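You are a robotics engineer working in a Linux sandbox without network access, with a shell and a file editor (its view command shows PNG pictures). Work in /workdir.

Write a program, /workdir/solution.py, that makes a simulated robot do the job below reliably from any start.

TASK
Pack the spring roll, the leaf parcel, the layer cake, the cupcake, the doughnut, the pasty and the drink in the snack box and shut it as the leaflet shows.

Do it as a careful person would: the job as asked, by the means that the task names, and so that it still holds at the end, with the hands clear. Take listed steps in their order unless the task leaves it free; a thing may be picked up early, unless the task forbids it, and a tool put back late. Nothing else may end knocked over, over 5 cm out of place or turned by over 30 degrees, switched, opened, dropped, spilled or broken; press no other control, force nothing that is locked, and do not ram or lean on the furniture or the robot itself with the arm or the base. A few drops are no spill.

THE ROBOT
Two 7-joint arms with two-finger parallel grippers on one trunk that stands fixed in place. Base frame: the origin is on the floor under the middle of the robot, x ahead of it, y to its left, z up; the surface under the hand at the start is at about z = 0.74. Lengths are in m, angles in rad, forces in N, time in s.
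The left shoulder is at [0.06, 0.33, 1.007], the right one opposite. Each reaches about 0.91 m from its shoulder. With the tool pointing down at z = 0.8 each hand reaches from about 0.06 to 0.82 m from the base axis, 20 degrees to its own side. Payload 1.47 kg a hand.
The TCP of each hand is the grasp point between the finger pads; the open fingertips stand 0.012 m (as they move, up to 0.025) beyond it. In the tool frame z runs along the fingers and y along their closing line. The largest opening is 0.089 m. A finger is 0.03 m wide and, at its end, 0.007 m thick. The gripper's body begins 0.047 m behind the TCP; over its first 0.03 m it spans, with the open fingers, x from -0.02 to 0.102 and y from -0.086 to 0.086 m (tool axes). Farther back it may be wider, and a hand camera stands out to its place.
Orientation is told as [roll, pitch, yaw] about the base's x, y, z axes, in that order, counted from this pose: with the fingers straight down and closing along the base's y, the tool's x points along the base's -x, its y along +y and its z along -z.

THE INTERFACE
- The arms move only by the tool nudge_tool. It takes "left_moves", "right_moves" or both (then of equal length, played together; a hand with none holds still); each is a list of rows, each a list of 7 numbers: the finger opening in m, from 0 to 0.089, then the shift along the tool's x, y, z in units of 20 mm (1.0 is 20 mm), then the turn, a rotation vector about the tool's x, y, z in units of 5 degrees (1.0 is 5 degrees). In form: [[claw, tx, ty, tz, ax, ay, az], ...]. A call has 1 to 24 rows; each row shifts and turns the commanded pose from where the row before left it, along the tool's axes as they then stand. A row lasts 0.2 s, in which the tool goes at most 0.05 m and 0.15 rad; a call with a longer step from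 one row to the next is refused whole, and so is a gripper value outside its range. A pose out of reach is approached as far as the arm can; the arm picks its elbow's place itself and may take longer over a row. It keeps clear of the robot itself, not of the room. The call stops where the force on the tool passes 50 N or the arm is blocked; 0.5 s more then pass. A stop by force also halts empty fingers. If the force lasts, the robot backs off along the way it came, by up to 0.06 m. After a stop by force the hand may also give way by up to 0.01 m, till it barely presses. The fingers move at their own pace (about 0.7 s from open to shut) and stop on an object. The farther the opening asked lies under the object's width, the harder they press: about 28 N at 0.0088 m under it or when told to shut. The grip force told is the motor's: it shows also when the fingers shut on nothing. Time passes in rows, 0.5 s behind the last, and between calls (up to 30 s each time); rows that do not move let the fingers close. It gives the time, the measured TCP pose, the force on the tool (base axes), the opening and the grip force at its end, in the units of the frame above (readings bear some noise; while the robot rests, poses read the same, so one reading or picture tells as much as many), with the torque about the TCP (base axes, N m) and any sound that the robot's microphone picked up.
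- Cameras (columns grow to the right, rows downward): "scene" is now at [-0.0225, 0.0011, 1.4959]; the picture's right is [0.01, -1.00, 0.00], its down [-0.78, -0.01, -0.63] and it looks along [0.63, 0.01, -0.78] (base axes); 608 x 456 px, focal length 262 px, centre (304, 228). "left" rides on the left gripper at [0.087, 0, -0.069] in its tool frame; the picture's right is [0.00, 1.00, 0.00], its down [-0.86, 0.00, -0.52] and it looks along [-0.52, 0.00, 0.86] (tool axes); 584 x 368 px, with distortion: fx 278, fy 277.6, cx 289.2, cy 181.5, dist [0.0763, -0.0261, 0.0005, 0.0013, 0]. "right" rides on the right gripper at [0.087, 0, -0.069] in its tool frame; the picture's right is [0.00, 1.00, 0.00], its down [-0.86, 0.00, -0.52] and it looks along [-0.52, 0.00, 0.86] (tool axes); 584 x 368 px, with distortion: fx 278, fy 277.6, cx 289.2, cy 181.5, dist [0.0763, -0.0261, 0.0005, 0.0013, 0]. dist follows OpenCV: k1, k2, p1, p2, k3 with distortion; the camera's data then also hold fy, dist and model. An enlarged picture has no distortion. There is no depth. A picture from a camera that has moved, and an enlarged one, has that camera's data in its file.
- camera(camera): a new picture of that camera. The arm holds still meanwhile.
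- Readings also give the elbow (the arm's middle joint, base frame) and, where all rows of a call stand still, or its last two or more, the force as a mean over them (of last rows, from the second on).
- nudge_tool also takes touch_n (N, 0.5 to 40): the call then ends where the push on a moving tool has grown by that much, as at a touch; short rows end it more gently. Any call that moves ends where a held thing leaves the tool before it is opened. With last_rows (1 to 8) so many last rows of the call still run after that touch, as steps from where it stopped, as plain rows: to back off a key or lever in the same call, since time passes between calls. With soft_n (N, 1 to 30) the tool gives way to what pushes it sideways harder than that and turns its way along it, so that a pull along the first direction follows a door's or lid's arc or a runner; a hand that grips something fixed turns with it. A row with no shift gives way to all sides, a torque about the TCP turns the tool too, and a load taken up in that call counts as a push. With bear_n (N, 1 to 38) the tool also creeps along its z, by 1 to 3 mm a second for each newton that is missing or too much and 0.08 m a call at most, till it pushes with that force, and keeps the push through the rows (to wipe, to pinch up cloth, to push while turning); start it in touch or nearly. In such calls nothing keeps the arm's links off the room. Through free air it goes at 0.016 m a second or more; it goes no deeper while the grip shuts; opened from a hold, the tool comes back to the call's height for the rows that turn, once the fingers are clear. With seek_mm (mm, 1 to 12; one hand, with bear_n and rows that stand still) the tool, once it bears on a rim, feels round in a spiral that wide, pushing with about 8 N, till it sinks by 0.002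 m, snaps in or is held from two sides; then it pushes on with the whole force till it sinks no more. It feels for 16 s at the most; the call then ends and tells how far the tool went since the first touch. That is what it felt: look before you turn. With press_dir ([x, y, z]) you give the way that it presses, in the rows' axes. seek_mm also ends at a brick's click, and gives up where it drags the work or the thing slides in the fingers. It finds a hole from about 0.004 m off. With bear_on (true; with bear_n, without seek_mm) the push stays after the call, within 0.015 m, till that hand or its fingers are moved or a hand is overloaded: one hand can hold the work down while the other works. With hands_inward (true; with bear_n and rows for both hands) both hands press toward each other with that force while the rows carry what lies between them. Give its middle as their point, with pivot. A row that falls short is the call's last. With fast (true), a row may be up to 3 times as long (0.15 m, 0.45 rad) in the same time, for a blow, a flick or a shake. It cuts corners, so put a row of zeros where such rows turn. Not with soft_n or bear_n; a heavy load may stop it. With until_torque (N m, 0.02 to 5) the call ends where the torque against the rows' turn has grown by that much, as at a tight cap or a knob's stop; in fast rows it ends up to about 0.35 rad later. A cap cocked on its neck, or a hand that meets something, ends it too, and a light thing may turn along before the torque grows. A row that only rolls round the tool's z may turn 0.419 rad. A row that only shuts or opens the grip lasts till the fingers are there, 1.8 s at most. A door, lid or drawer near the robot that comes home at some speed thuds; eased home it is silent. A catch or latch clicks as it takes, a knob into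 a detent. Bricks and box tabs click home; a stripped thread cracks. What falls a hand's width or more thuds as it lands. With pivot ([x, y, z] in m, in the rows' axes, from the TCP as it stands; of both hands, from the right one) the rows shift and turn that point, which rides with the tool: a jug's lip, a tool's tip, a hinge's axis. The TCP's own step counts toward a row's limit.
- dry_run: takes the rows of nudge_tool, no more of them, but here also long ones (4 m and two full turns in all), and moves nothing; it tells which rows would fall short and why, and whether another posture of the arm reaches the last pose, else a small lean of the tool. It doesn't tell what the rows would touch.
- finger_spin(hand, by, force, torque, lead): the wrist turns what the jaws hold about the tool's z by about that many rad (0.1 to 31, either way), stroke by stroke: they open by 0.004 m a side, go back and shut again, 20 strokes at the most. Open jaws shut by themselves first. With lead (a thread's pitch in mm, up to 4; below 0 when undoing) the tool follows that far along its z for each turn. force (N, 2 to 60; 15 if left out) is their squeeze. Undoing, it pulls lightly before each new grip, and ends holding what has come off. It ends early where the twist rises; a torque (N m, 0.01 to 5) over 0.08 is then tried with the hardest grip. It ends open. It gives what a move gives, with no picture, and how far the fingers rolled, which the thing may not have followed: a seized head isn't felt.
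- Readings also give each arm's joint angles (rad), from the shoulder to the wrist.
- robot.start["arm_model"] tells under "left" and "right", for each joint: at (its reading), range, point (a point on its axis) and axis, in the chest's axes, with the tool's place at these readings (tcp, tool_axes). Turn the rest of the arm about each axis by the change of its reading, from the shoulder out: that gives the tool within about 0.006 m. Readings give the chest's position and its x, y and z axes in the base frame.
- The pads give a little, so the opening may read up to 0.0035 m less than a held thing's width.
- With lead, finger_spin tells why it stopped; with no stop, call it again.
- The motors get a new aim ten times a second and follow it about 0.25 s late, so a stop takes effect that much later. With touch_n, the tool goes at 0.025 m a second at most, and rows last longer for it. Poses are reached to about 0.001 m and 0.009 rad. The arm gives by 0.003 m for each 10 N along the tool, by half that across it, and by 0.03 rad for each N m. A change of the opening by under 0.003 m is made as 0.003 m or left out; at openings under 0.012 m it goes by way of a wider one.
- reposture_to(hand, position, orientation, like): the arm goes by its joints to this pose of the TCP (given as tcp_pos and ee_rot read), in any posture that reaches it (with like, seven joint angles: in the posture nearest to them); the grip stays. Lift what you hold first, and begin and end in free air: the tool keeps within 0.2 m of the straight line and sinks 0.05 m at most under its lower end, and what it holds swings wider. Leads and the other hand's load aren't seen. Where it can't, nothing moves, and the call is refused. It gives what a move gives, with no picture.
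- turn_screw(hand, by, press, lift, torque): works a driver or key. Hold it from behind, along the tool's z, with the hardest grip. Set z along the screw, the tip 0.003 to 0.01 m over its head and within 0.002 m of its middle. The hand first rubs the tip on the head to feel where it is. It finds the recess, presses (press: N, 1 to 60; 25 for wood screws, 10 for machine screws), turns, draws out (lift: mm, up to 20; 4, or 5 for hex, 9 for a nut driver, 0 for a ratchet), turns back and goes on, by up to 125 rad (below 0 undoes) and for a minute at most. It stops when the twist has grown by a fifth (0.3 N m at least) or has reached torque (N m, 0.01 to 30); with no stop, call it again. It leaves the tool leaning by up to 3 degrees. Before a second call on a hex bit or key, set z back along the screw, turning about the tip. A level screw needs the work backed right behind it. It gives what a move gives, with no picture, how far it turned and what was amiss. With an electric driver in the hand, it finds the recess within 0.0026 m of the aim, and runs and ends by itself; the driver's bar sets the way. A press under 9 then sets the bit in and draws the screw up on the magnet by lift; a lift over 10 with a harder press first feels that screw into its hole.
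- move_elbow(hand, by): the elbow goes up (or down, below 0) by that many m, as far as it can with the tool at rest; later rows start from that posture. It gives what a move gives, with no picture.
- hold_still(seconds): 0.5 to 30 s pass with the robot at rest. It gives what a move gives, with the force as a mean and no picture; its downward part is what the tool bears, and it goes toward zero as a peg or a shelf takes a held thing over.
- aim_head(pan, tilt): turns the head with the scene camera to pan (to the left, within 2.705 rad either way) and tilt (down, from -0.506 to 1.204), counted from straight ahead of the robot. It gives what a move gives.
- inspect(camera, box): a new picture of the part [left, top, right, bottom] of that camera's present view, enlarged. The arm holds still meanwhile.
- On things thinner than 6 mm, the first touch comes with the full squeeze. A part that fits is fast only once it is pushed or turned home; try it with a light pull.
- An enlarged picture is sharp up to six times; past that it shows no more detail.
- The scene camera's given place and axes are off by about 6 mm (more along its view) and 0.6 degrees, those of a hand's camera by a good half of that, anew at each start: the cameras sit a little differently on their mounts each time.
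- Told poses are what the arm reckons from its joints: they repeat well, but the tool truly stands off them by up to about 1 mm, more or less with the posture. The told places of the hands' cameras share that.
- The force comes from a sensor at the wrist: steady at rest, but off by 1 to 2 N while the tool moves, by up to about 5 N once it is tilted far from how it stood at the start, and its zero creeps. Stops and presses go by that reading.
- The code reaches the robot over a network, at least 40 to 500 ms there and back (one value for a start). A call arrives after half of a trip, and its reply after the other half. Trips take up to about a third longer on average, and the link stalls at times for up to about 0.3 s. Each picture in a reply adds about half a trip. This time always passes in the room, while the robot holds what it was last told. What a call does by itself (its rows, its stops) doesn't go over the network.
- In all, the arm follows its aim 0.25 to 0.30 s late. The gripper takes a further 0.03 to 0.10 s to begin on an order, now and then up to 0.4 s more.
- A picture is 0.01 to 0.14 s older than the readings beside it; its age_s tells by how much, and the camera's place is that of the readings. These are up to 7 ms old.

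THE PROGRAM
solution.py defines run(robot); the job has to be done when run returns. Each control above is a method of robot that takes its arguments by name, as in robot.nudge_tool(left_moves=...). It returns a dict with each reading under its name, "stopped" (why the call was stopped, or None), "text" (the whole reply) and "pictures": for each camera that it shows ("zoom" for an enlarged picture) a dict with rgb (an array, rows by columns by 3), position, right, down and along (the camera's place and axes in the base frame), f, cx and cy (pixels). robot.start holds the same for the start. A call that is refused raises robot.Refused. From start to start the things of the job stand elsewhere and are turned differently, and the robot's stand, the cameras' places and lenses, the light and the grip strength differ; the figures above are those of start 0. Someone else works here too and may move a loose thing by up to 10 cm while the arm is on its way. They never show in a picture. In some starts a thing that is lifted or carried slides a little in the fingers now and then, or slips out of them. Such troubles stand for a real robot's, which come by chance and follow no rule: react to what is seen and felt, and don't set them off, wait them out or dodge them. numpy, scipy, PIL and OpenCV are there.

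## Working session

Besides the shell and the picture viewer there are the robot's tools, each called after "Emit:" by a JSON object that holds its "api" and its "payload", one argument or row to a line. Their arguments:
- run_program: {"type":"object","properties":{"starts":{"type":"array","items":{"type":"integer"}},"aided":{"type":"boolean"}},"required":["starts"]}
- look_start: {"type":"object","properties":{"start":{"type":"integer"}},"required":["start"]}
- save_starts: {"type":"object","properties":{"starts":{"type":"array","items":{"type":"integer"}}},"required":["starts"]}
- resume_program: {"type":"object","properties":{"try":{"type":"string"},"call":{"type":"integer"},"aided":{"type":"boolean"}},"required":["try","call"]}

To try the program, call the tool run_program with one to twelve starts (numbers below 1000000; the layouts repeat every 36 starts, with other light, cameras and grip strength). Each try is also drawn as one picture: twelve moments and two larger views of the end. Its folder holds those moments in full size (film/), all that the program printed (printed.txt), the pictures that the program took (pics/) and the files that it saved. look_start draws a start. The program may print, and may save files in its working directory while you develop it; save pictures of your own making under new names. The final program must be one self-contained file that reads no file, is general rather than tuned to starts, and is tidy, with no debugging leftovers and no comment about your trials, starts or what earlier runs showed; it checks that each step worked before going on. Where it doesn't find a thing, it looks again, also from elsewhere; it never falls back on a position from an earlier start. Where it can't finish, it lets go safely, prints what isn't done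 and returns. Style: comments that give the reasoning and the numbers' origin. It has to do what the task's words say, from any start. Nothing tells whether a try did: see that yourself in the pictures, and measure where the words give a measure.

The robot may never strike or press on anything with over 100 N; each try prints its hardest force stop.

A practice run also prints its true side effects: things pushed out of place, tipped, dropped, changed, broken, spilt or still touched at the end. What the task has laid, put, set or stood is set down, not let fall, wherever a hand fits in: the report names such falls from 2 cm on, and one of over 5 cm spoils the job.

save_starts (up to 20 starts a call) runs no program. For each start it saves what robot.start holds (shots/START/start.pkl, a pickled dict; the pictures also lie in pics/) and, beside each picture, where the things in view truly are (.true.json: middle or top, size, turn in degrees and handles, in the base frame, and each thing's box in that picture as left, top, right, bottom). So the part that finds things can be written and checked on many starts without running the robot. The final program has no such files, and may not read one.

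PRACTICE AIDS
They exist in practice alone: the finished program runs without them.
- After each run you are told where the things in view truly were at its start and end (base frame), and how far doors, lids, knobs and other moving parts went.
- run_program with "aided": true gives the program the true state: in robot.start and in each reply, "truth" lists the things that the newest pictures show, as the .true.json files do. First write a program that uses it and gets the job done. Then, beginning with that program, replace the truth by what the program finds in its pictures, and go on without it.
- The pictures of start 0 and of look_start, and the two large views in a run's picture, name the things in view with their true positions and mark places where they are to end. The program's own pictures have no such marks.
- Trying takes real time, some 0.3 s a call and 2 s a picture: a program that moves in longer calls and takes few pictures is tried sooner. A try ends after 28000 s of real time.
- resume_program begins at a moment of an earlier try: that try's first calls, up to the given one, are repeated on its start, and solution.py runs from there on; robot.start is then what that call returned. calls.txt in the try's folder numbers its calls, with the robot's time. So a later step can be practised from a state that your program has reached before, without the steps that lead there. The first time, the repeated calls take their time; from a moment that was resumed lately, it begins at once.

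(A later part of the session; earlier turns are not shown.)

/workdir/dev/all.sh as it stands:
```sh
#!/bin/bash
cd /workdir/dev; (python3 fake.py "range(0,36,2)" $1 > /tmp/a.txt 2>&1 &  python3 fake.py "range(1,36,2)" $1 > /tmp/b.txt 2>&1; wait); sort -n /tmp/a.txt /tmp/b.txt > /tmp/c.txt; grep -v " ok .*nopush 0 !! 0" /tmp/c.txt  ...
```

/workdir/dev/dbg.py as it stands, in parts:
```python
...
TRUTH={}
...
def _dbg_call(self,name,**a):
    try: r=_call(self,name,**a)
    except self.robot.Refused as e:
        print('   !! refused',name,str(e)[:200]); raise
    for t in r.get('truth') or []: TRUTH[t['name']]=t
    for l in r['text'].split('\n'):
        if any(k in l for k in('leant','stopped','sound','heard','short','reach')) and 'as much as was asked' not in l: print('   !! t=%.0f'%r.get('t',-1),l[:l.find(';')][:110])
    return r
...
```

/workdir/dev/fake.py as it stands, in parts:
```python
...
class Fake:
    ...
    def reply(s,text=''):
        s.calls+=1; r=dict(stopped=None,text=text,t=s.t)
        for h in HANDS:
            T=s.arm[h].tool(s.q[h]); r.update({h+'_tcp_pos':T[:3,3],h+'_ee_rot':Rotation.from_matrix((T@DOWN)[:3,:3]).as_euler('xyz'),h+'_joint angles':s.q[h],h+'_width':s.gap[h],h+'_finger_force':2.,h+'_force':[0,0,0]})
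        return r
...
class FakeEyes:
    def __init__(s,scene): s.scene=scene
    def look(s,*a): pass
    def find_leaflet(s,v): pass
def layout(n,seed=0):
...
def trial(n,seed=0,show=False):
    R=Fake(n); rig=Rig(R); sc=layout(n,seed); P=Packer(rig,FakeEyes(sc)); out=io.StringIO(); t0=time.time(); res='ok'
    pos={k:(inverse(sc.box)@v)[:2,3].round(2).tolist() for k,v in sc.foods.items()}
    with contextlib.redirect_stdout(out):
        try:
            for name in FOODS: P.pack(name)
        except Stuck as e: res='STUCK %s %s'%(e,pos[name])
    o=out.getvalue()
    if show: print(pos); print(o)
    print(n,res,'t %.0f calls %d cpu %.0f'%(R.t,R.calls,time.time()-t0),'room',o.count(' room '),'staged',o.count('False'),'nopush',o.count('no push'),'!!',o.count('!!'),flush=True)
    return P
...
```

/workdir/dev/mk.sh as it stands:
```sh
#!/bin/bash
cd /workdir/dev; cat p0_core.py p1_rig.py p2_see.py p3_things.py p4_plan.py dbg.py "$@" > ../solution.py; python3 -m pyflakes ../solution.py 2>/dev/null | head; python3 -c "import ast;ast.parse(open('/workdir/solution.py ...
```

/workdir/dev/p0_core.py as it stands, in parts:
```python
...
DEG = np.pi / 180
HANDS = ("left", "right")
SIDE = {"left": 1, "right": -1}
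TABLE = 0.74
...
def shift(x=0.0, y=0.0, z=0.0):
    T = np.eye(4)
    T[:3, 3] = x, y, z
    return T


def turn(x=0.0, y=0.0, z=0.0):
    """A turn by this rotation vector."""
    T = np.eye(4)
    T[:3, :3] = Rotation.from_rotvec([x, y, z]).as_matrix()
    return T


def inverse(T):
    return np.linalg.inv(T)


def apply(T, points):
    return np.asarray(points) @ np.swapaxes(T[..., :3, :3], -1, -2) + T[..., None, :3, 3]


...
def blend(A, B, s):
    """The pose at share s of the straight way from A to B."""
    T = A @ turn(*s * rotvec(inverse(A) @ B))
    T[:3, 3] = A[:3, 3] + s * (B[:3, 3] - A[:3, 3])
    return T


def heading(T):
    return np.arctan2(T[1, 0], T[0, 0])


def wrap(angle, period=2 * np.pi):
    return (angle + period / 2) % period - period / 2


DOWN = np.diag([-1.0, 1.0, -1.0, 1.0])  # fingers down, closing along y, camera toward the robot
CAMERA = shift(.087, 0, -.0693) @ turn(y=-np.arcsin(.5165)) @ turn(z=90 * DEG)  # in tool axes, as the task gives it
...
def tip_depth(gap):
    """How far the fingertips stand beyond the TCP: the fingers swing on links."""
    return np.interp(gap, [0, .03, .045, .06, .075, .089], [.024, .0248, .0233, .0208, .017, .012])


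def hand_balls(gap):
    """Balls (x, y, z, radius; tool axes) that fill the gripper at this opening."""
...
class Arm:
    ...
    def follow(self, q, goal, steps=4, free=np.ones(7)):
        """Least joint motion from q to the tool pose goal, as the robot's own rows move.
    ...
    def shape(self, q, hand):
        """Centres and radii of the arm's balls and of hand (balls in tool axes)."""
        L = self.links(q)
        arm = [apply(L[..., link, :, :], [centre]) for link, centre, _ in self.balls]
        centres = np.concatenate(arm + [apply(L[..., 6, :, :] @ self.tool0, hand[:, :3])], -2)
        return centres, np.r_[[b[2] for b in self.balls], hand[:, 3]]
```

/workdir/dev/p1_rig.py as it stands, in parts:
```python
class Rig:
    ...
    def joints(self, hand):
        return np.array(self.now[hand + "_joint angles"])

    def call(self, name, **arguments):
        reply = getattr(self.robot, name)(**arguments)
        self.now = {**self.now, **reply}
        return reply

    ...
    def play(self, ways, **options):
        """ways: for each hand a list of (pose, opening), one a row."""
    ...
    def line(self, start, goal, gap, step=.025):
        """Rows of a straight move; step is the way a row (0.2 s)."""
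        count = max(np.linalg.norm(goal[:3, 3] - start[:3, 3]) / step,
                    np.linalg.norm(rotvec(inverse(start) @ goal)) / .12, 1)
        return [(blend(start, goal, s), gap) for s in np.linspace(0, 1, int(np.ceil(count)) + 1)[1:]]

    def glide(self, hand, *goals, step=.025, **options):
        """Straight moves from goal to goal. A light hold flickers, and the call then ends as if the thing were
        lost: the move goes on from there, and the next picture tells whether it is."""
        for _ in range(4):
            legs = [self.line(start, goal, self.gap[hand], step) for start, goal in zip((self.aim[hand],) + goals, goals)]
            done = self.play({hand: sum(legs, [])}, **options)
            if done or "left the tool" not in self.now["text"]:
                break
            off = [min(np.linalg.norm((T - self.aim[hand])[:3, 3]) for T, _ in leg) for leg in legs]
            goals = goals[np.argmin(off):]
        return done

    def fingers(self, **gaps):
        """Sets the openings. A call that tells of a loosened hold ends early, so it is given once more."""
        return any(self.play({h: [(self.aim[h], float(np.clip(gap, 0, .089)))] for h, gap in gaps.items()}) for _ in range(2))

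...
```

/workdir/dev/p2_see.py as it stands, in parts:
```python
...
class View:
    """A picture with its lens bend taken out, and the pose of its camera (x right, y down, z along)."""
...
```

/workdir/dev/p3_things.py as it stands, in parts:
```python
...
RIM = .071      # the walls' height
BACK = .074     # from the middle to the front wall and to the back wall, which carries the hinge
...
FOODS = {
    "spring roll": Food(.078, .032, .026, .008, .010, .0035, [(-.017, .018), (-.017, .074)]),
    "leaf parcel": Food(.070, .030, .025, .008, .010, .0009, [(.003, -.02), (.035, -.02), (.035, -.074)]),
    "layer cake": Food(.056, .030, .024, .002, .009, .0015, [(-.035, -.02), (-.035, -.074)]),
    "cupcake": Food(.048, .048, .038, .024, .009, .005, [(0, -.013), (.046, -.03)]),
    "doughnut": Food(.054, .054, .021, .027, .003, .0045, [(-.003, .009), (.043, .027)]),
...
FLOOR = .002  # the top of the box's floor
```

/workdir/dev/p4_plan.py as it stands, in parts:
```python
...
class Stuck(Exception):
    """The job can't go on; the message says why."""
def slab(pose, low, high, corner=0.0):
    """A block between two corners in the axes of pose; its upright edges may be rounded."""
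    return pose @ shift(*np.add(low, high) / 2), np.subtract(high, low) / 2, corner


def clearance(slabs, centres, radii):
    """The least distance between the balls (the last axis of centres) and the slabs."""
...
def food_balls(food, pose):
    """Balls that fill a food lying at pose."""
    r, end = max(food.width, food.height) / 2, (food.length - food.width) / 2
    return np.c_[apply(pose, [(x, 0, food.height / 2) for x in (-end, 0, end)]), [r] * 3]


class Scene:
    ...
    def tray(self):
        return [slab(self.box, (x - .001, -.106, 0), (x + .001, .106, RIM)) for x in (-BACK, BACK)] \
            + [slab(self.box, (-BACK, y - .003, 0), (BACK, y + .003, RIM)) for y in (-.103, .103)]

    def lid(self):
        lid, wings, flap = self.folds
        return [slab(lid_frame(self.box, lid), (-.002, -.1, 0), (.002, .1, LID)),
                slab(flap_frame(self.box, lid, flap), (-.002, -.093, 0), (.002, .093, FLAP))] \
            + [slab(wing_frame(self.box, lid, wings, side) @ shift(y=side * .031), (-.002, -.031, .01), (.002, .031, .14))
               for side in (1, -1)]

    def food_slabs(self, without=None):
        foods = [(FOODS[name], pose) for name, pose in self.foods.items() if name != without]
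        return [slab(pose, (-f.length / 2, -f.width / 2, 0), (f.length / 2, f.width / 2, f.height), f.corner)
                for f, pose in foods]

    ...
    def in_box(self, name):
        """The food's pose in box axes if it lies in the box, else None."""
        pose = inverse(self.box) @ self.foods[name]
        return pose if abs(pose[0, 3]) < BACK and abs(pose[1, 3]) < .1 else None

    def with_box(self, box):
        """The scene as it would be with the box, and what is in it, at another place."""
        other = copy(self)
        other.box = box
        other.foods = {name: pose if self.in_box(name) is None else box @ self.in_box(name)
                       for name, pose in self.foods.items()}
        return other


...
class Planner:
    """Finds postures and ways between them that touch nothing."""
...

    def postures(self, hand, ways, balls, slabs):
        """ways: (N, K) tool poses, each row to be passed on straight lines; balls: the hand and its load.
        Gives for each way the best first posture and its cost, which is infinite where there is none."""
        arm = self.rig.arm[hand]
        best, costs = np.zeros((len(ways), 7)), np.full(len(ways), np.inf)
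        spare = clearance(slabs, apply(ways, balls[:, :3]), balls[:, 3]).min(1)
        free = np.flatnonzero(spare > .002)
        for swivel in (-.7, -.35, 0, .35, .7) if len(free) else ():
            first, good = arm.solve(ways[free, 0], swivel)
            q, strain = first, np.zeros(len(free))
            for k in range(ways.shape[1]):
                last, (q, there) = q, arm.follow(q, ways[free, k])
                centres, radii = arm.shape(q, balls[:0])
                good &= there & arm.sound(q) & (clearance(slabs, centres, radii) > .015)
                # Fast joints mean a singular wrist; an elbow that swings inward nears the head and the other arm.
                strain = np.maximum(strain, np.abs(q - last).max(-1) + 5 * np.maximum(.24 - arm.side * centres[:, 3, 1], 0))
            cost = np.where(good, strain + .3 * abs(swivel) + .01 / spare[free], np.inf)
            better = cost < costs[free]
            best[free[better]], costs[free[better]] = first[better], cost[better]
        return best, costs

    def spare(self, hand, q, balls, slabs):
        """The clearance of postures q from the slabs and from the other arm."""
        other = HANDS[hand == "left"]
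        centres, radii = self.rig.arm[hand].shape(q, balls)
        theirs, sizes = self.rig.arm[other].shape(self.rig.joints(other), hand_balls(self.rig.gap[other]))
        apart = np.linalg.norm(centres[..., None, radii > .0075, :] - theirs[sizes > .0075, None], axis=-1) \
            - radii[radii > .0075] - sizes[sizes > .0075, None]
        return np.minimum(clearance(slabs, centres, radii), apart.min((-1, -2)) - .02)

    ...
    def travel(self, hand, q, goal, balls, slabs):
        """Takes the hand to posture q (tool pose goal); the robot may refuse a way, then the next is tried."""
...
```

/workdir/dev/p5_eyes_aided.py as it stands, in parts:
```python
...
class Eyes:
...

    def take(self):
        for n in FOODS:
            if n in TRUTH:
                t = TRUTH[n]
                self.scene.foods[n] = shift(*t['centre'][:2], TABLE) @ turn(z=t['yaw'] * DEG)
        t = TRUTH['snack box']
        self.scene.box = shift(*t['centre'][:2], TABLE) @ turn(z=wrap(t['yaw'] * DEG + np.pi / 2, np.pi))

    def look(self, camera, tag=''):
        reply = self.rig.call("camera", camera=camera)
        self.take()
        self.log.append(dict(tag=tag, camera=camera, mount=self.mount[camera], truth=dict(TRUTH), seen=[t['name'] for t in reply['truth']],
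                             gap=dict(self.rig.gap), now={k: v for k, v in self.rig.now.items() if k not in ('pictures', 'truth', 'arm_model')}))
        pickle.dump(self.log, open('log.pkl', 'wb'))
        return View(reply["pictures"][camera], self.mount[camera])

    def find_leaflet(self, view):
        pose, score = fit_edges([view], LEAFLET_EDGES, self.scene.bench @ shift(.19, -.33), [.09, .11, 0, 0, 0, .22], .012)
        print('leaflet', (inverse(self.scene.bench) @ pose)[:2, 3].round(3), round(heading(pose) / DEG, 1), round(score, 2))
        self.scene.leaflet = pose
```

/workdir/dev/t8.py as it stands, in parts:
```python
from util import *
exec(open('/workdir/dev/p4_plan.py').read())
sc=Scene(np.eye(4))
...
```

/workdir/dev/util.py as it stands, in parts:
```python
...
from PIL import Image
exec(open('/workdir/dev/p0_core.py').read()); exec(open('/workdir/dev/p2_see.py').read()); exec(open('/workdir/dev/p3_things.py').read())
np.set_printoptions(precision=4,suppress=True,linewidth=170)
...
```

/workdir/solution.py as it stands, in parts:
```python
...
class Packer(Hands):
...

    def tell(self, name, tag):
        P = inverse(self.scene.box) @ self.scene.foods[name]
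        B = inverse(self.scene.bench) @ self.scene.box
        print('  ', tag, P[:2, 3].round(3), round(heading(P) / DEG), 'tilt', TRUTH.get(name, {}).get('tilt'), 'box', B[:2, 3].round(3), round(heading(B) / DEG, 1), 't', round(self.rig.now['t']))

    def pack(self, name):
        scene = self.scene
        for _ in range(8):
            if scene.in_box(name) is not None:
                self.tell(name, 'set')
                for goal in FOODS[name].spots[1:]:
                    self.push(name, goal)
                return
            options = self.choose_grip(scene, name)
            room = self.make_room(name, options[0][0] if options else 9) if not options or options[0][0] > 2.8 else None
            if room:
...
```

View /workdir/pics/a.png

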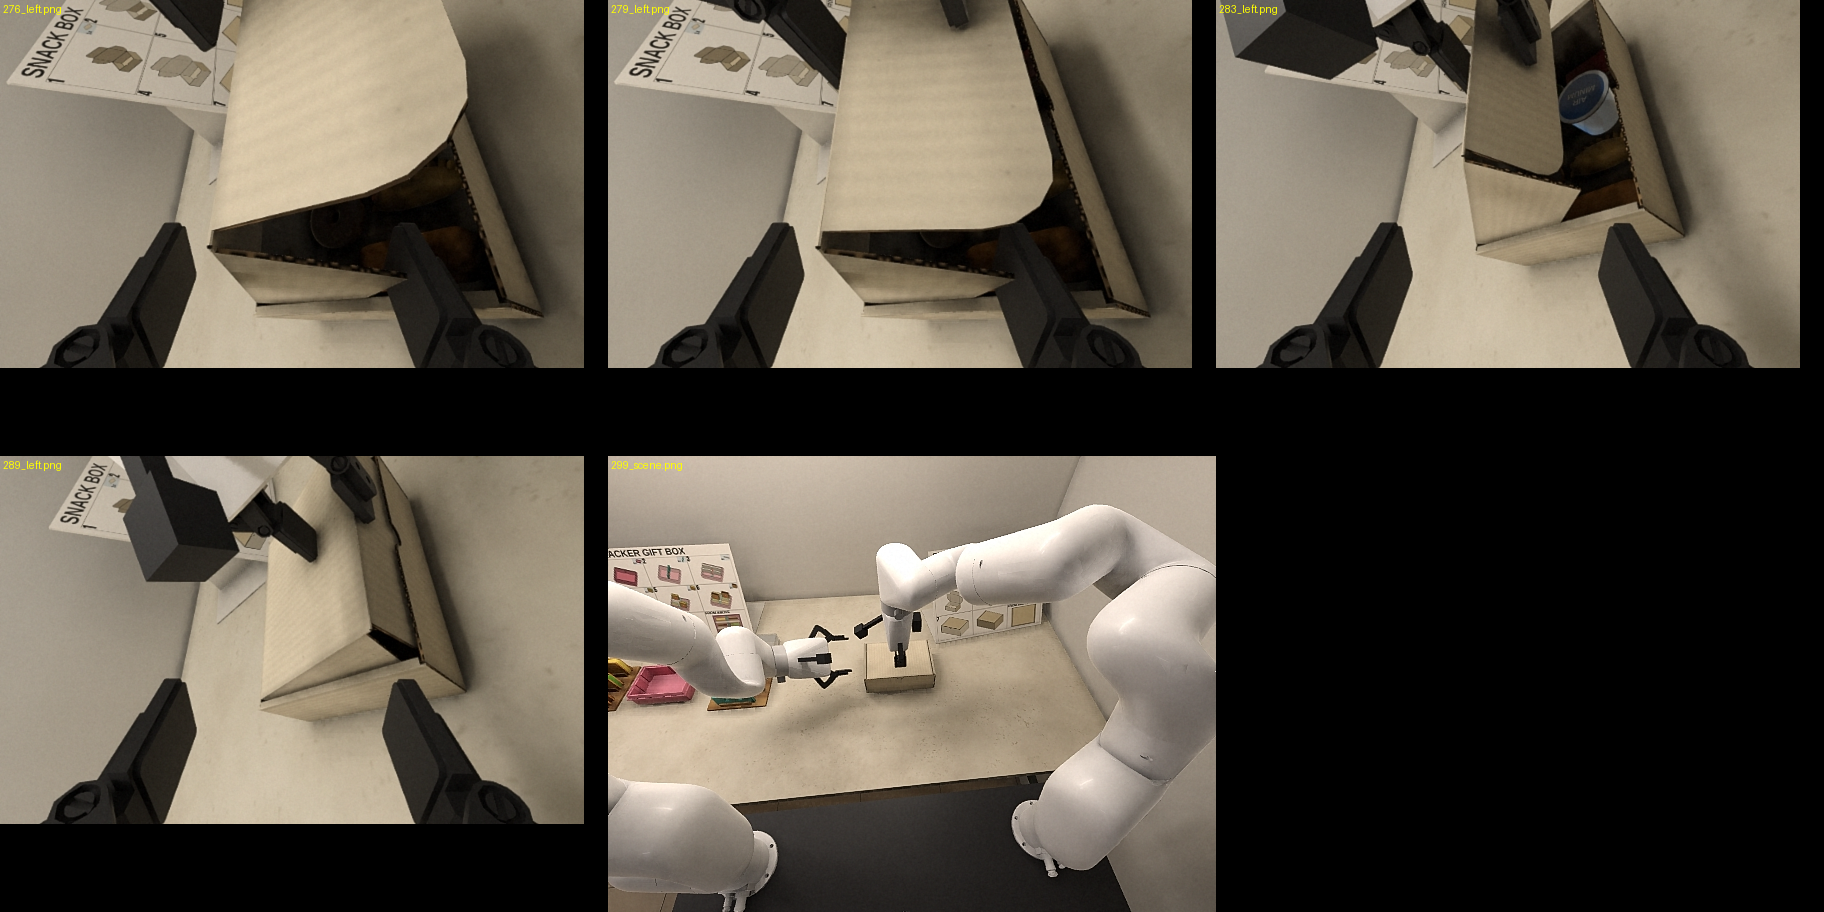

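```bash
cd /workdir/dev; cp p6_pack.py old_p6.py; python3 - <<'E'
s=open('p3_things.py').read()
s=s.replace('(-.017, .074)','(-.017, .073)').replace('(.035, -.074)','(.035, -.073)').replace('(-.035, -.074)','(-.035, -.073)')
open('p3_things.py','w').write(s)
s=open('p1_rig.py').read()
a=s.index("    def glide("); b=s.index("    def fingers(")
s=s[:a]+'''    def glide(self, hand, goal, step=.025, **options):
        """A straight move. A light hold flickers, and the call then ends as if the thing were lost:
        the move goes on from there, and the next picture tells whether it is."""
        for _ in range(4):
            done = self.play({hand: self.line(self.aim[hand], goal, self.gap[hand], step)}, **options)
            if done or "left the tool" not in self.now["text"]:
                break
        return done

'''+s[b:]
open('p1_rig.py','w').write(s)
E
cat > p6_pack.py <<'E'


# ---------------------------------------------------------------- the job

class Hands:
    """Moves that the packing and the shutting share."""

    def __init__(self, rig, eyes):
        self.rig, self.eyes, self.scene, self.plan = rig, eyes, eyes.scene, Planner(rig)

    def go(self, hand, ways, balls, slabs, costs=0.0, load=np.zeros((0, 4)), work=()):
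        """Takes the hand to the first pose of the cheapest of the ways that it can follow; gives its number, or None.
        work: more slabs, which the ways themselves may touch."""
        postures, strain = self.plan.postures(hand, ways, balls, slabs)
        costs = costs + strain + .1 * np.abs(postures - self.rig.joints(hand)).max(1)
        moving = np.r_[hand_balls(self.rig.gap[hand]), load]
        for best in np.argsort(costs)[:3]:
            if np.isfinite(costs[best]) and self.plan.travel(hand, postures[best], ways[best, 0], moving, [*slabs, *work]):
                return best
        return None

    def look_at(self, hand, point, far, yaws=range(0, 360, 30)):
        """A picture of the point from about so far off, with the box not in between; None if there's no such place."""
        choices = np.array(list(product(yaws, (0, -20, 15), (1, .8, 1.2))))
        poses = np.array([shift(*point) @ turn(z=yaw * DEG) @ turn(y=pitch * DEG) @ DOWN
                          @ shift(*-CAMERA[:3, 3] - share * far * CAMERA[:3, 2]) for yaw, pitch, share in choices])
        sight = point + np.linspace(.1, 1, 60)[:, None] * ((poses @ CAMERA)[:, None, :3, 3] - point)
        costs = np.where(clearance(self.scene.lid() + self.scene.tray(), sight, 0) > .008, 0, np.inf)
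        costs += np.abs(choices[:, 1]) / 100 + np.abs(choices[:, 2] - 1)
        wide = hand_balls(self.rig.gap[hand]) + [0, 0, 0, .025]
        if self.go(hand, poses[:, None], wide, self.scene.slabs(), costs) is not None:
            return self.eyes.look(hand)

    def make_way(self, hand):
        """Draws the other hand back to its own side, over the table's near edge."""
        other = HANDS[hand == "left"]
        x, y, _ = self.rig.pose(other)[:3, 3]
        if x < .36 and SIDE[other] * y > .31:
            return
        poses = np.array([shift(.33, SIDE[other] * y, 1.02) @ turn(z=yaw * DEG) @ DOWN
                          for y in (.36, .32) for yaw in range(0, 360, 45)])
        if self.go(other, poses[:, None], hand_balls(self.rig.gap[other]), self.scene.slabs()) is None:
            raise Stuck(f"the {other} arm finds no way back")

    def slide_box(self, place):
        """Pinches the top of a side wall (these are double, and stiff lengthwise) and slides the box to place."""
        rig, scene, gap = self.rig, self.scene, .035

        def way(hold):
            return [shift(z=.07) @ scene.box @ hold] + [blend(scene.box, place, s) @ hold for s in (0, .5, 1)]

        holds = np.array([shift(-.025, side * .103, RIM - .02) @ turn(y=pitch * DEG) @ DOWN @ shift(z=-tip_depth(0))
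                          for side in (1, -1) for pitch in (0, -10)])
        ways, balls, slabs = np.array([way(hold) for hold in holds]), hand_balls(gap), scene.room() + scene.food_slabs()
        across = {hand: .3 * (holds[:, 1, 3] * SIDE[hand] < 0) for hand in HANDS}
        hand = min(HANDS, key=lambda h: (self.plan.postures(h, ways, balls, slabs)[1] + across[h]).min())
        self.make_way(hand)
        rig.fingers(**{hand: gap})
        best = self.go(hand, ways, balls, slabs, across[hand], work=scene.tray() + scene.lid())
        if best is None:
            raise Stuck("no hand gets to the box's side")
        before = scene.box
        self.eyes.look(hand)
        if apart(before, scene.box) > .02:
            return
        over, at, _, there = way(holds[best])
        rig.glide(hand, over)
        if rig.glide(hand, at, .02):
            rig.fingers(**{hand: 0})
            print('  wall', rig.now[hand + '_width'])  #D
            if .003 < rig.now[hand + "_width"] < .012:  # the wall reads 0.007
                rig.glide(hand, there, .01)
                scene.move_box(rig.aim[hand] @ inverse(holds[best]))
            rig.fingers(**{hand: gap})
        rig.glide(hand, shift(z=.07) @ rig.aim[hand])
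        self.eyes.look(hand)


Grip = namedtuple("Grip", "pose yaw width cost")


def grips(food):
    """Ways to hold a food: the tool's pose in its axes, the width between the fingers, and how ill it suits."""
    if food.length == food.width:
        choices = [(yaw, 0, 0, food.width) for yaw in range(0, 360, 15)]
    else:  # across it, in its middle or a little short of that, or with a sideways lean; else by its ends
        choices = [(yaw, roll, short, food.width) for yaw in (0, 180)
                   for roll, short in ((0, 0), (0, .009), (-10, 0), (10, 0), (-18, 0), (18, 0))]
        choices += [(yaw, 0, 0, food.length) for yaw in (90, 270)]
    for (yaw, roll, short, width), pitch in product(choices, (0, -10, 10, -20, 20, -30, 30, -40, 40, -52, 52)):
        T = turn(z=yaw * DEG) @ shift(-short) @ turn(y=pitch * DEG) @ turn(x=roll * DEG) @ DOWN
        # The pads' middle line goes through the food's middle, and their lowest corner is at the height of tips.
        tips = (.003 if roll else food.tips) + .016 * abs(np.sin(pitch * DEG)) + (width / 2 + .012) * abs(T[2, 1])
        pads = (tips + food.height) / 2
        T[:3, 3] += [0, 0, pads] + T[:3, 2] * ((tips - pads) / T[2, 2] - tip_depth(width))
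        yield Grip(T, yaw * DEG, width,
                   abs(pitch) / 50 + (abs(pitch) > 45) + (roll / 12) ** 2 + 20 * short + 2 * (width > food.width))


Option = namedtuple("Option", "cost hand grip straight")  # straight: it can go into the box as it is held
SLACK = .022    # the fingers' opening beyond the food's width on the way down
LOOSE = .008    # and on letting go
HOVER = .095    # how high over its place a food travels: the rim and a finger's width


def holding(grip):
    """The hand both as it holds and as it lets go."""
    return np.r_[hand_balls(grip.width), hand_balls(min(grip.width + LOOSE, .089))]


def pick_way(tool):
    return [tool @ shift(z=-.08), tool @ shift(z=-.035), tool, shift(z=.03) @ tool]


def put_way(tool):
    return [shift(z=HOVER) @ tool, shift(z=HOVER / 2) @ tool, tool]


class Packer(Hands):

    # -- looking round

    def survey(self):
        bench = self.scene.bench
        view = self.look_at("right", apply(bench, [(.17, -.27, .03)])[0], .45, yaws=(0, 20, -20))
        if view:
            self.eyes.find_leaflet(view)
        self.look_at("left", apply(bench, [(.12, .18, 0)])[0], .4)
        self.eyes.look("scene")
        self.search(*FOODS)

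    def search(self, *names):
        """Looks from more and more places until these foods are found: behind the box, in it, and round it."""
        places = [self.scene.box @ shift(*place) for place in ((.2, .06), (.2, -.1), (-.01, 0))]
        places += [self.scene.bench @ shift(u, v) for u in (-.18, .05, .25) for v in (-.25, 0, .25)]
        for place in [None] + places:
            if all(name in self.scene.foods for name in names):
                return
            if place is None:
                for hand in HANDS:
                    self.make_way(hand)
                self.eyes.look("scene")
                continue
            for hand in sorted(HANDS, key=lambda h: -SIDE[h] * place[1, 3]):
                self.make_way(hand)
                if self.look_at(hand, place[:3, 3] + [0, 0, .02], .3):
                    break

    # -- choosing

    @staticmethod
    def spot(scene, name):
        """The free place nearest to the food's own where an upright hand can set it down in the box."""
        food = FOODS[name]
        grip = next(grips(food))
        offsets = sorted(product(np.arange(-12, 13) * .003, repeat=2), key=np.linalg.norm)
        places = np.array([scene.box @ shift(*np.add(food.spots[0], offset), FLOOR) for offset in offsets])
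        hand, load = holding(grip), food_balls(food, np.eye(4))
        room = np.minimum(clearance(scene.slabs(name), apply(places @ grip.pose, hand[:, :3]), hand[:, 3]),
                          clearance(scene.tray() + scene.food_slabs(name), apply(places, load[:, :3]), load[:, 3]))
        return places[np.argmax(np.minimum(room, .003))]

    def options(self, scene, name, among=None):
        """All ways to take the food, the best first."""
        slabs, spot, found = scene.slabs(name), self.spot(scene, name), []
        among = among or list(product(HANDS, grips(FOODS[name])))
        for hand, width in sorted({(hand, grip.width) for hand, grip in among}):
            some = [grip for h, grip in among if (h, grip.width) == (hand, width)]
            ways = np.array([pick_way(scene.foods[name] @ grip.pose) for grip in some])
            picks = self.plan.postures(hand, ways, hand_balls(min(width + SLACK, .089)), slabs, .005)
            some = [(q, cost + grip.cost, grip) for q, cost, grip in zip(*picks, some) if np.isfinite(cost)]
            if some:
                ways = np.array([put_way(spot @ turn(z=-grip.yaw) @ grip.pose) for *_, grip in some])
                for (q, cost, grip), end, put in zip(some, *self.plan.postures(hand, ways, holding(some[0][2]), slabs)):
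                    straight = np.isfinite(put) and grip.cost < .4
                    found.append(Option(cost + (.05 * np.abs(end - q).max() if straight else 1.3), hand, grip, straight))
        return sorted(found, key=lambda option: option.cost)

    def room_for(self, name, worst, least):
        """Where the lid keeps the hand off a food: a place for the box, at least so far off, that costs less than worst,
        the slabs that the box sweeps on its way, and the foods in that way."""
        scene = self.scene
        boxless = scene.with_box(shift(z=-1) @ scene.box)
        among = [(option.hand, option.grip) for option in self.options(boxless, name)[:40]]
        loose = {other: food_balls(FOODS[other], pose) for other, pose in scene.foods.items() if scene.in_box(other) is None}
        places = []
        for du, dv in product(np.arange(0, -.21, -.04), np.arange(-.12, .13, .04)):
            place = scene.bench @ shift(du, dv)
            swept = [slab(blend(scene.box, place, s), (-BACK, -.106, 0), (BACK, .106, RIM)) for s in np.linspace(0, 1, 9)]
            blocking = [other for other, b in loose.items()
                        if clearance(swept[1:], b[:, :3], b[:, 3]) < min(.012, clearance(swept[:1], b[:, :3], b[:, 3]))]
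            wing = apply(place, [(BACK, -.16, RIM + .06), (BACK, -.16, RIM + .12)])
            # Nearer than 0.39, or in front of a shoulder, the wrist can't stand as the packing needs it.
            if place[0, 3] > .39 and abs(place[1, 3]) < .19 and apart(place, scene.box) > least \
                    and name not in blocking and clearance(scene.room(), wing, 0) > .02:
                places.append((.7 + 4 * apart(place, scene.box) + 1.2 * len(blocking), place, swept, blocking))
        best = None
        for cost, place, swept, blocking in sorted(places, key=lambda p: p[0]):
            if among and cost + .7 < worst:
                options = self.options(scene.with_box(place), name, among)
                if options and cost + options[0].cost < worst and all(self.options(scene, other) for other in blocking):
                    worst, best = cost + options[0].cost, (place, swept, blocking)
        return best

    # -- doing

    def reach(self, name, options):
        """Takes an open hand over the food by one of the best options; gives that, or None."""
        for option in options[:1] + options[2:9:3]:
            gap = min(option.grip.width + SLACK, .089)
            self.make_way(option.hand)
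            self.rig.fingers(**{option.hand: gap})
            way = np.array([pick_way(self.scene.foods[name] @ option.grip.pose)])
            if self.go(option.hand, way, hand_balls(gap), self.scene.slabs(name), work=self.scene.food_slabs()) is not None:
                return option
        return None

    def squeeze(self, hand, name, width):
        """Closes in the least steps that the fingers take, as a fast closing dents, until they press with 0.55 N:
        in free air they read 0.3 N at most."""
        for more in (0, .0009, .0018, .003, .005, .007):
            gap = width - FOODS[name].squeeze - more
            for opening in np.arange(gap, width - more + .0032, .0032)[::-1]:
                self.rig.fingers(**{hand: opening})
            forces = [self.rig.now[hand + "_finger_force"]]
            while len(forces) < 4 and forces[0] < .9:
                forces.append(self.rig.call("hold_still", seconds=.5)[hand + "_finger_force"])
            if more or np.mean(forces) > 4: print('   gap %.1f w %.1f' % (gap * 1000, self.rig.now[hand + '_width'] * 1000), forces)  #D
            if np.mean(forces) > .55:
                return True
        return False

    def pick(self, name, hand, grip):
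        """From over the food, goes down in two steps with a look before each and after them, as it may be moved
        meanwhile; then lifts it. Tells whether the hand holds it."""
        rig, scene = self.rig, self.scene
        gap, top = rig.gap[hand], rig.aim[hand]
        for stage, leeway in enumerate((.025, .012, .007)):
            before = scene.foods[name]
            if name not in self.eyes.look(hand).seen or apart(before, scene.foods[name]) > leeway:
                print('   moved at stage', stage)  #D
                break
            way = np.array(pick_way(scene.foods[name] @ grip.pose))
            if stage < 2 and not self.plan.open_to(hand, way, hand_balls(gap), scene.slabs(name)):
                print('   blocked at stage', stage)  #D
                break
            if stage == 0:
                top = way[0]
                rig.glide(hand, top)
                rig.glide(hand, way[1], .02)
            elif stage == 1:
                if not rig.glide(hand, way[2], touch_n=4):
                    break
            elif self.squeeze(hand, name, grip.width):
                rig.glide(hand, shift(z=.03) @ rig.aim[hand], .015)
                if self.eyes.in_hand(hand, name, grip.pose) is not None:
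                    return True
                print('   lost on lifting')  #D
        rig.fingers(**{hand: gap})
        rig.glide(hand, top)
        self.eyes.look(hand)
        return False

    def put(self, name, hand, grip, places, costs=0.0):
        """Carries the food to the best of places(), and sets it down there."""
        rig, scene = self.rig, self.scene
        load, pose = food_balls(FOODS[name], inverse(grip.pose)), grip.pose
        for _ in range(3):
            ways = np.array([put_way(place @ pose) for place in places()])
            best = self.go(hand, ways, holding(grip), scene.slabs(name), costs, load)
            box = scene.box
            pose = self.eyes.in_hand(hand, name, pose)
            if pose is None:
                print('   lost on the way')  #D
                return
            if best is not None and apart(box, scene.box) < .02:
                break
        else:
            raise Stuck(f"there's no way to a place for the {name}")
        place = places()[best]
        tool = place @ pose
        rig.glide(hand, shift(z=HOVER) @ tool)
        rig.glide(hand, shift(z=.012) @ tool, .02)
        rig.glide(hand, shift(z=-.002) @ tool, .003, touch_n=2)
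        rig.fingers(**{hand: min(grip.width + LOOSE, .089)})
        scene.foods[name] = place
        rig.glide(hand, shift(z=HOVER) @ tool)
        self.eyes.look(hand)

    def set_aside(self, name, hand, grip, keep_free=()):
        """Sets the food down on the open table, where an upright hand can take it."""
        scene = self.scene
        spots = np.array([shift(x, y, TABLE) for x in np.arange(.32, .63, .05) for y in np.arange(-.35, .36, .05)])
        slabs = scene.slabs(name)[1:] + list(keep_free)
        room = clearance(slabs, spots[:, None, :3, 3] + [[0, 0, .03], [0, 0, .12]], np.array([.04, .07]))
        room[(inverse(scene.bench) @ spots)[:, 0, 3] < -.29] = 0  # the table's edge is 0.365 from where the box stood
        room[np.abs((inverse(scene.box) @ spots)[:, :2, 3]).max(1) < .11] = 0
        costs = np.linalg.norm(spots[:, :2, 3] - [.42, .1 * SIDE[hand]], axis=1) * 3 + .02 / np.clip(room, 1e-4, .06)
        some = np.argsort(costs)[:10]
        turns = [turn(z=yaw * DEG) for yaw in range(0, 360, 30)]
        self.put(name, hand, grip, lambda: [spots[i] @ T for i in some for T in turns], np.repeat(costs[some], len(turns)))

    def push_ways(self, name, goal):
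        """The opening, the tool's ways (over it, behind it, at the goal, backed off) and their costs for a push over
        the box's floor. The edges of two fingers keep a round food on course, and set a long one square."""
        box, food, start = self.scene.box, FOODS[name], self.scene.in_box(name)
        course = np.arctan2(*np.subtract(goal, start[:2, 3])[::-1])
        yaw, gap = course - wrap(course, 90 * DEG) * 2 / 3, .026
        first = last = np.sqrt(food.width ** 2 - gap ** 2) / 2  # from the food's middle back to the fingers
        # The hand leans toward the robot to stay off the lid.
        choices = [(about, share * lean, lean, 0) for about, share, lean in product((0, 180), (0, 1), (0, 7, 12, 17, 28, 32))]
        if food.length > food.width:
            yaw, gap = course - wrap(course, 90 * DEG), .016
            skew = heading(start) - yaw
            first = (food.length * abs(np.cos(skew)) + food.width * abs(np.sin(skew))) / 2
            last = (food.length if abs(np.cos(skew)) > .7 else food.width) / 2
            if abs(np.sin(yaw)) > .7:  # in the box's front the hand only fits with a finger's back ahead, rolled off the wall
                choices += [(about, 0, 0, roll) for about in (90, 270) for roll in (6, 12)]
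        ahead, balls = np.array([np.cos(yaw), np.sin(yaw)]), hand_balls(gap)

        def tool(place, behind, about, lean, roll=0):
            T = shift(*place - (behind + (gap / 2 + .0115 if about % 180 else .016)) * ahead) @ turn(y=-lean * DEG) \
                @ turn(x=roll * DEG * ahead[1]) @ turn(z=yaw + about * DEG) @ DOWN @ shift(z=-tip_depth(gap))
            return box @ shift(z=FLOOR + .006 - (apply(T, balls[:, :3])[:, 2] - balls[:, 3]).min()) @ T

        ways = [[shift(z=HOVER) @ tool(start[:2, 3], first, about, early), tool(start[:2, 3], first + .006, about, early),
                 tool(goal, last, about, lean, roll), tool(goal, last + .005, about, lean, roll)]
                for about, early, lean, roll in choices]
        return gap, np.array(ways), np.array(choices)[:, 2] / 100

    def push(self, name, goal):
        rig, scene = self.rig, self.scene
        gap, ways, costs = self.push_ways(name, goal)
        balls, slabs = hand_balls(gap), scene.slabs(name)
        totals = {hand: (self.plan.postures(hand, ways, balls, slabs)[1] + costs).min()
                  + .5 * (apart(rig.pose(hand), ways[0, 0]) > .15) for hand in HANDS}
        hand = min(totals, key=totals.get)
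        if not np.isfinite(totals[hand]):
            print('  no push', sorted(clearance(slabs, apply(ways, balls[:, :3]), balls[:, 3]).round(3).tolist(), key=min)[-1])  #D
            return False
        self.make_way(hand)
        rig.fingers(**{hand: gap})
        best = self.go(hand, ways, balls, slabs, costs)
        if best is None:
            return False
        _, behind, there, off = ways[best]
        if rig.glide(hand, behind, .02) and rig.glide(hand, there, .007):
            start = scene.in_box(name)
            scene.foods[name] = scene.box @ shift(*goal - start[:2, 3]) @ start
            rig.glide(hand, off)
        rig.glide(hand, shift(z=HOVER) @ rig.aim[hand])
        self.eyes.look(hand)
        return True

    def stow(self, name):
        """Pushes a food that lies in the box to its own place."""
        tell(self, name, 'set')  #D
        for goal in FOODS[name].spots[1:]:
            for _ in range(2):
                pose = self.scene.in_box(name)
                if pose is None or np.linalg.norm(pose[:2, 3] - goal) < .008 or not self.push(name, goal):
                    break
                tell(self, name, 'pushed')  #D

    def pack(self, name):
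        scene, cramped = self.scene, False
        for _ in range(12):
            self.search(name)
            if name not in scene.foods:
                raise Stuck(f"the {name} can't be found")
            if scene.in_box(name) is not None:
                return self.stow(name)
            options = [] if cramped else self.options(scene, name)
            cost = options[0].cost if options else 9
            room = self.room_for(name, cost, .06 if cramped else .02) if cost > 2.8 else None
            taken, keep_free, cramped = name, (), False
            if room:
                place, keep_free, blocking = room
                print(name, 'room', (inverse(scene.bench) @ place)[:2, 3].round(2), blocking)  #D
                if not blocking:
                    self.slide_box(place)
                    continue
                taken, options = blocking[0], self.options(scene, blocking[0])
            option = self.reach(taken, options)
            if option is None:
                print('   no route')  #D
                cramped = True
                continue
            _, hand, grip, straight = option
            print(taken, hand, '%.1f %.1f' % (option.cost, grip.cost), straight)  #D
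            if self.pick(taken, hand, grip):
                if straight and taken == name:
                    self.put(name, hand, grip, lambda: [self.spot(scene, name) @ turn(z=-grip.yaw)])
                else:
                    self.set_aside(taken, hand, grip, keep_free)
        raise Stuck(f"the {name} didn't get into the box")
E
python3 - <<'E'
s=open('/workdir/dev/p0_core.py').read()
s=s.replace("def wrap(",'''def apart(A, B):
    return np.linalg.norm(A[:3, 3] - B[:3, 3])


def wrap(''')
open('/workdir/dev/p0_core.py','w').write(s)
s=open('/workdir/dev/p4_plan.py').read()
s=s.replace('''        """The food's pose in box axes if it lies in the box, else None."""
        pose = inverse(self.box) @ self.foods[name]
        return pose if abs(pose[0, 3]) < BACK and abs(pose[1, 3]) < .1 else None
''','''        """The food's pose in box axes if it lies in the box, else None."""
        pose = inverse(self.box) @ self.foods.get(name, shift(9))
        return pose if abs(pose[0, 3]) < BACK and abs(pose[1, 3]) < .1 else None

    def move_box(self, box):
        """What is in the box goes with it."""
        self.foods = {name: pose if self.in_box(name) is None else box @ self.in_box(name)
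                      for name, pose in self.foods.items()}
        self.box = box
''')
a=s.index("        other.box = box\n"); b=s.index("        return other")
s=s[:a]+"        other.move_box(box)\n"+s[b:]
s=s.replace("with the box, and what is in it, at another place","with the box at another place")
s=s.replace("def postures(self, hand, ways, balls, slabs):","def postures(self, hand, ways, balls, slabs, least=.002):").replace("np.flatnonzero(spare > .002)","np.flatnonzero(spare > least)")
s=s.replace("    def spare(self, hand",'''    def open_to(self, hand, way, balls, slabs):
        """Whether the arm can pass these tool poses from where it is without a touch."""
        arm, q = self.rig.arm[hand], self.rig.joints(hand)
        for pose in way:
            q, there = arm.follow(q, pose)
            if not there or np.minimum(q - arm.low, arm.high - q).min() < .01 or clearance(slabs, *arm.shape(q, balls)) < 0:
                return False
        return True

    def spare(self, hand''')
open('/workdir/dev/p4_plan.py','w').write(s)
s=open('/workdir/dev/dbg.py').read()
s+='''
def tell(self, name, tag):
    if name not in self.scene.foods: print('  ',tag,'not seen'); return
    P = inverse(self.scene.box) @ self.scene.foods[name]
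    B = inverse(self.scene.bench) @ self.scene.box
    t=TRUTH.get(name); b=TRUTH.get('snack box'); x=''
    if t and b:
        TB=shift(*b['centre'][:2],TABLE)@turn(z=b['yaw']*DEG+np.pi/2); e=(inverse(TB)@np.r_[t['centre'],1])[:2]-P[:2,3]; eb=(TB-self.scene.box)[:2,3]
        if np.abs(e).max()>.002: x+=' true+%s'%(e*1000).round()
        if np.abs(eb).max()>.002: x+=' box+%s'%(eb*1000).round()
        if t['tilt']>3: x+=' TILT %s'%t['tilt']
    f=FOODS[name]
    print('  ', tag, (P[:2, 3]*1000).round().astype(int), round(wrap(heading(P),np.pi) / DEG) if f.length>f.width else '', x, 't%d'%self.rig.now['t'],end='' if tag=='set' and len(f.spots)>1 else '\\n')
'''
s=s.replace("and 'as much as was asked' not in l:","and 'as much as was asked' not in l and not('left the tool' in l and 'row 1' in l):")
open('/workdir/dev/dbg.py','w').write(s)
s=open('/workdir/dev/p5_eyes_aided.py').read()
a=s.index("    def take(self):"); b=s.index("    def find_leaflet")
s=s[:a]+'''    def take(self):
        for n in FOODS:
            if n in TRUTH:
                t = TRUTH[n]; f = FOODS[n]
                yaw = t['yaw'] * DEG if f.length > f.width else heading(self.scene.foods.get(n, np.eye(4)))
                self.scene.foods[n] = shift(*t['centre'][:2], TABLE) @ turn(z=yaw)
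        t = TRUTH['snack box']
        self.scene.box = shift(*t['centre'][:2], TABLE) @ turn(z=wrap(t['yaw'] * DEG + np.pi / 2, np.pi))

    def look(self, camera):
        import sys
        tag = ' '.join([sys._getframe(i).f_code.co_name for i in (1, 2)] + [str(sys._getframe(i).f_locals.get(k, '')) for i, k in ((1, 'name'), (1, 'stage'))])
        reply = self.rig.call("camera", camera=camera)
        self.take()
        seen = [t['name'] for t in reply['truth']]
        self.log.append(dict(tag=tag, camera=camera, mount=self.mount[camera], truth=dict(TRUTH), seen=seen, aim=dict(self.rig.aim),
                             gap=dict(self.rig.gap), now={k: v for k, v in self.rig.now.items() if k not in ('pictures', 'truth', 'arm_model')}))
        pickle.dump(self.log, open('log.pkl', 'wb'))
        view = View(reply["pictures"][camera], self.mount[camera]); view.seen = seen
        return view

    def in_hand(self, hand, name, pose):
        seen = self.look(hand).seen
        self.log[-1]['grip'] = pose
        t = TRUTH[name]
        d = (inverse(self.rig.aim[hand]) @ np.r_[t['centre'], 1])[:3] - (inverse(pose) @ [0, 0, FOODS[name].height / 2, 1])[:3]
        if np.abs(d).max() > .0025 or t['tilt'] > 3: print('   in hand', d.round(3), t['tilt'], self.rig.now[hand + '_finger_force'])
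        if name not in seen: del self.scene.foods[name]; del TRUTH[name]; return None
        if np.abs(d).max() > .03: return None
        return pose @ shift(*-d * [1, 0, 1]) if np.abs(d).max() > .002 else pose

'''+s[b:]
open('/workdir/dev/p5_eyes_aided.py','w').write(s)
s=open('/workdir/dev/fake.py').read()
s=s.replace("    def look(s,*a): pass\n","    def look(s,*a): s.seen=list(FOODS); return s\n    def in_hand(s,h,n,p): return p\n").replace("h+'_width':s.gap[h]","h+'_width':s.gap[h] or .007")
s=s.replace("'staged',o.count('False')","'staged',o.count('False'),").replace(",,",",").replace("o.count('!!')","o.count('!!')+o.count('no route')+o.count('blocked')")
open('/workdir/dev/fake.py','w').write(s)
E
python3 fake.py "[13]" 0 1; time ./all.sh 0
```

```text
{'spring roll': [-0.18, -0.14], 'leaf parcel': [-0.22, -0.26], 'layer cake': [0.01, -0.2], 'cupcake': [0.05, 0.17], 'doughnut': [0.15, 0.16], 'pasty': [-0.05, 0.21], 'drink': [0.19, 0.33]}
spring roll right 0.9 0.0 True
   set [-17  18] 0  t30   pushed [-17  73] 0  t42
leaf parcel right 0.9 0.0 True
   set [  3 -20] 0  t69   pushed [ 35 -20] 0  t80
   pushed [ 35 -73] 0  t95
layer cake right 1.0 0.2 True
   set [-35 -20] 0  t125   pushed [-35 -73] 0  t140
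cupcake left 2.6 0.6 False
cupcake left 0.8 0.0 True
   set [  0 -13]   t201   pushed [ 46 -30]   t213
doughnut left 1.2 0.0 True
   set [-3  6]   t256   pushed [43 27]   t268
pasty left 1.0 0.0 True
   set [-26  19] 0  t297
drink left 0.4 0.0 True
   set [-27 -26]   t333

13 ok t 333 calls 176 cpu 11 room 0 staged 1 nopush 0 !! 0
9 STUCK there's no way to a place for the cupcake [0.16, -0.1] t 183 calls 97 cpu 40 room 1 staged 0 nopush 0 !! 0
10 STUCK the layer cake didn't get into the box [0.27, -0.11] t 121 calls 64 cpu 9 room 1 staged 0 nopush 0 !! 12
34 ok; mean t 396.559 cpu 26.1176 room 1.76471 staged 1.38235
real	8m13.503s
user	15m14.185s
sys	0m10.655s
```

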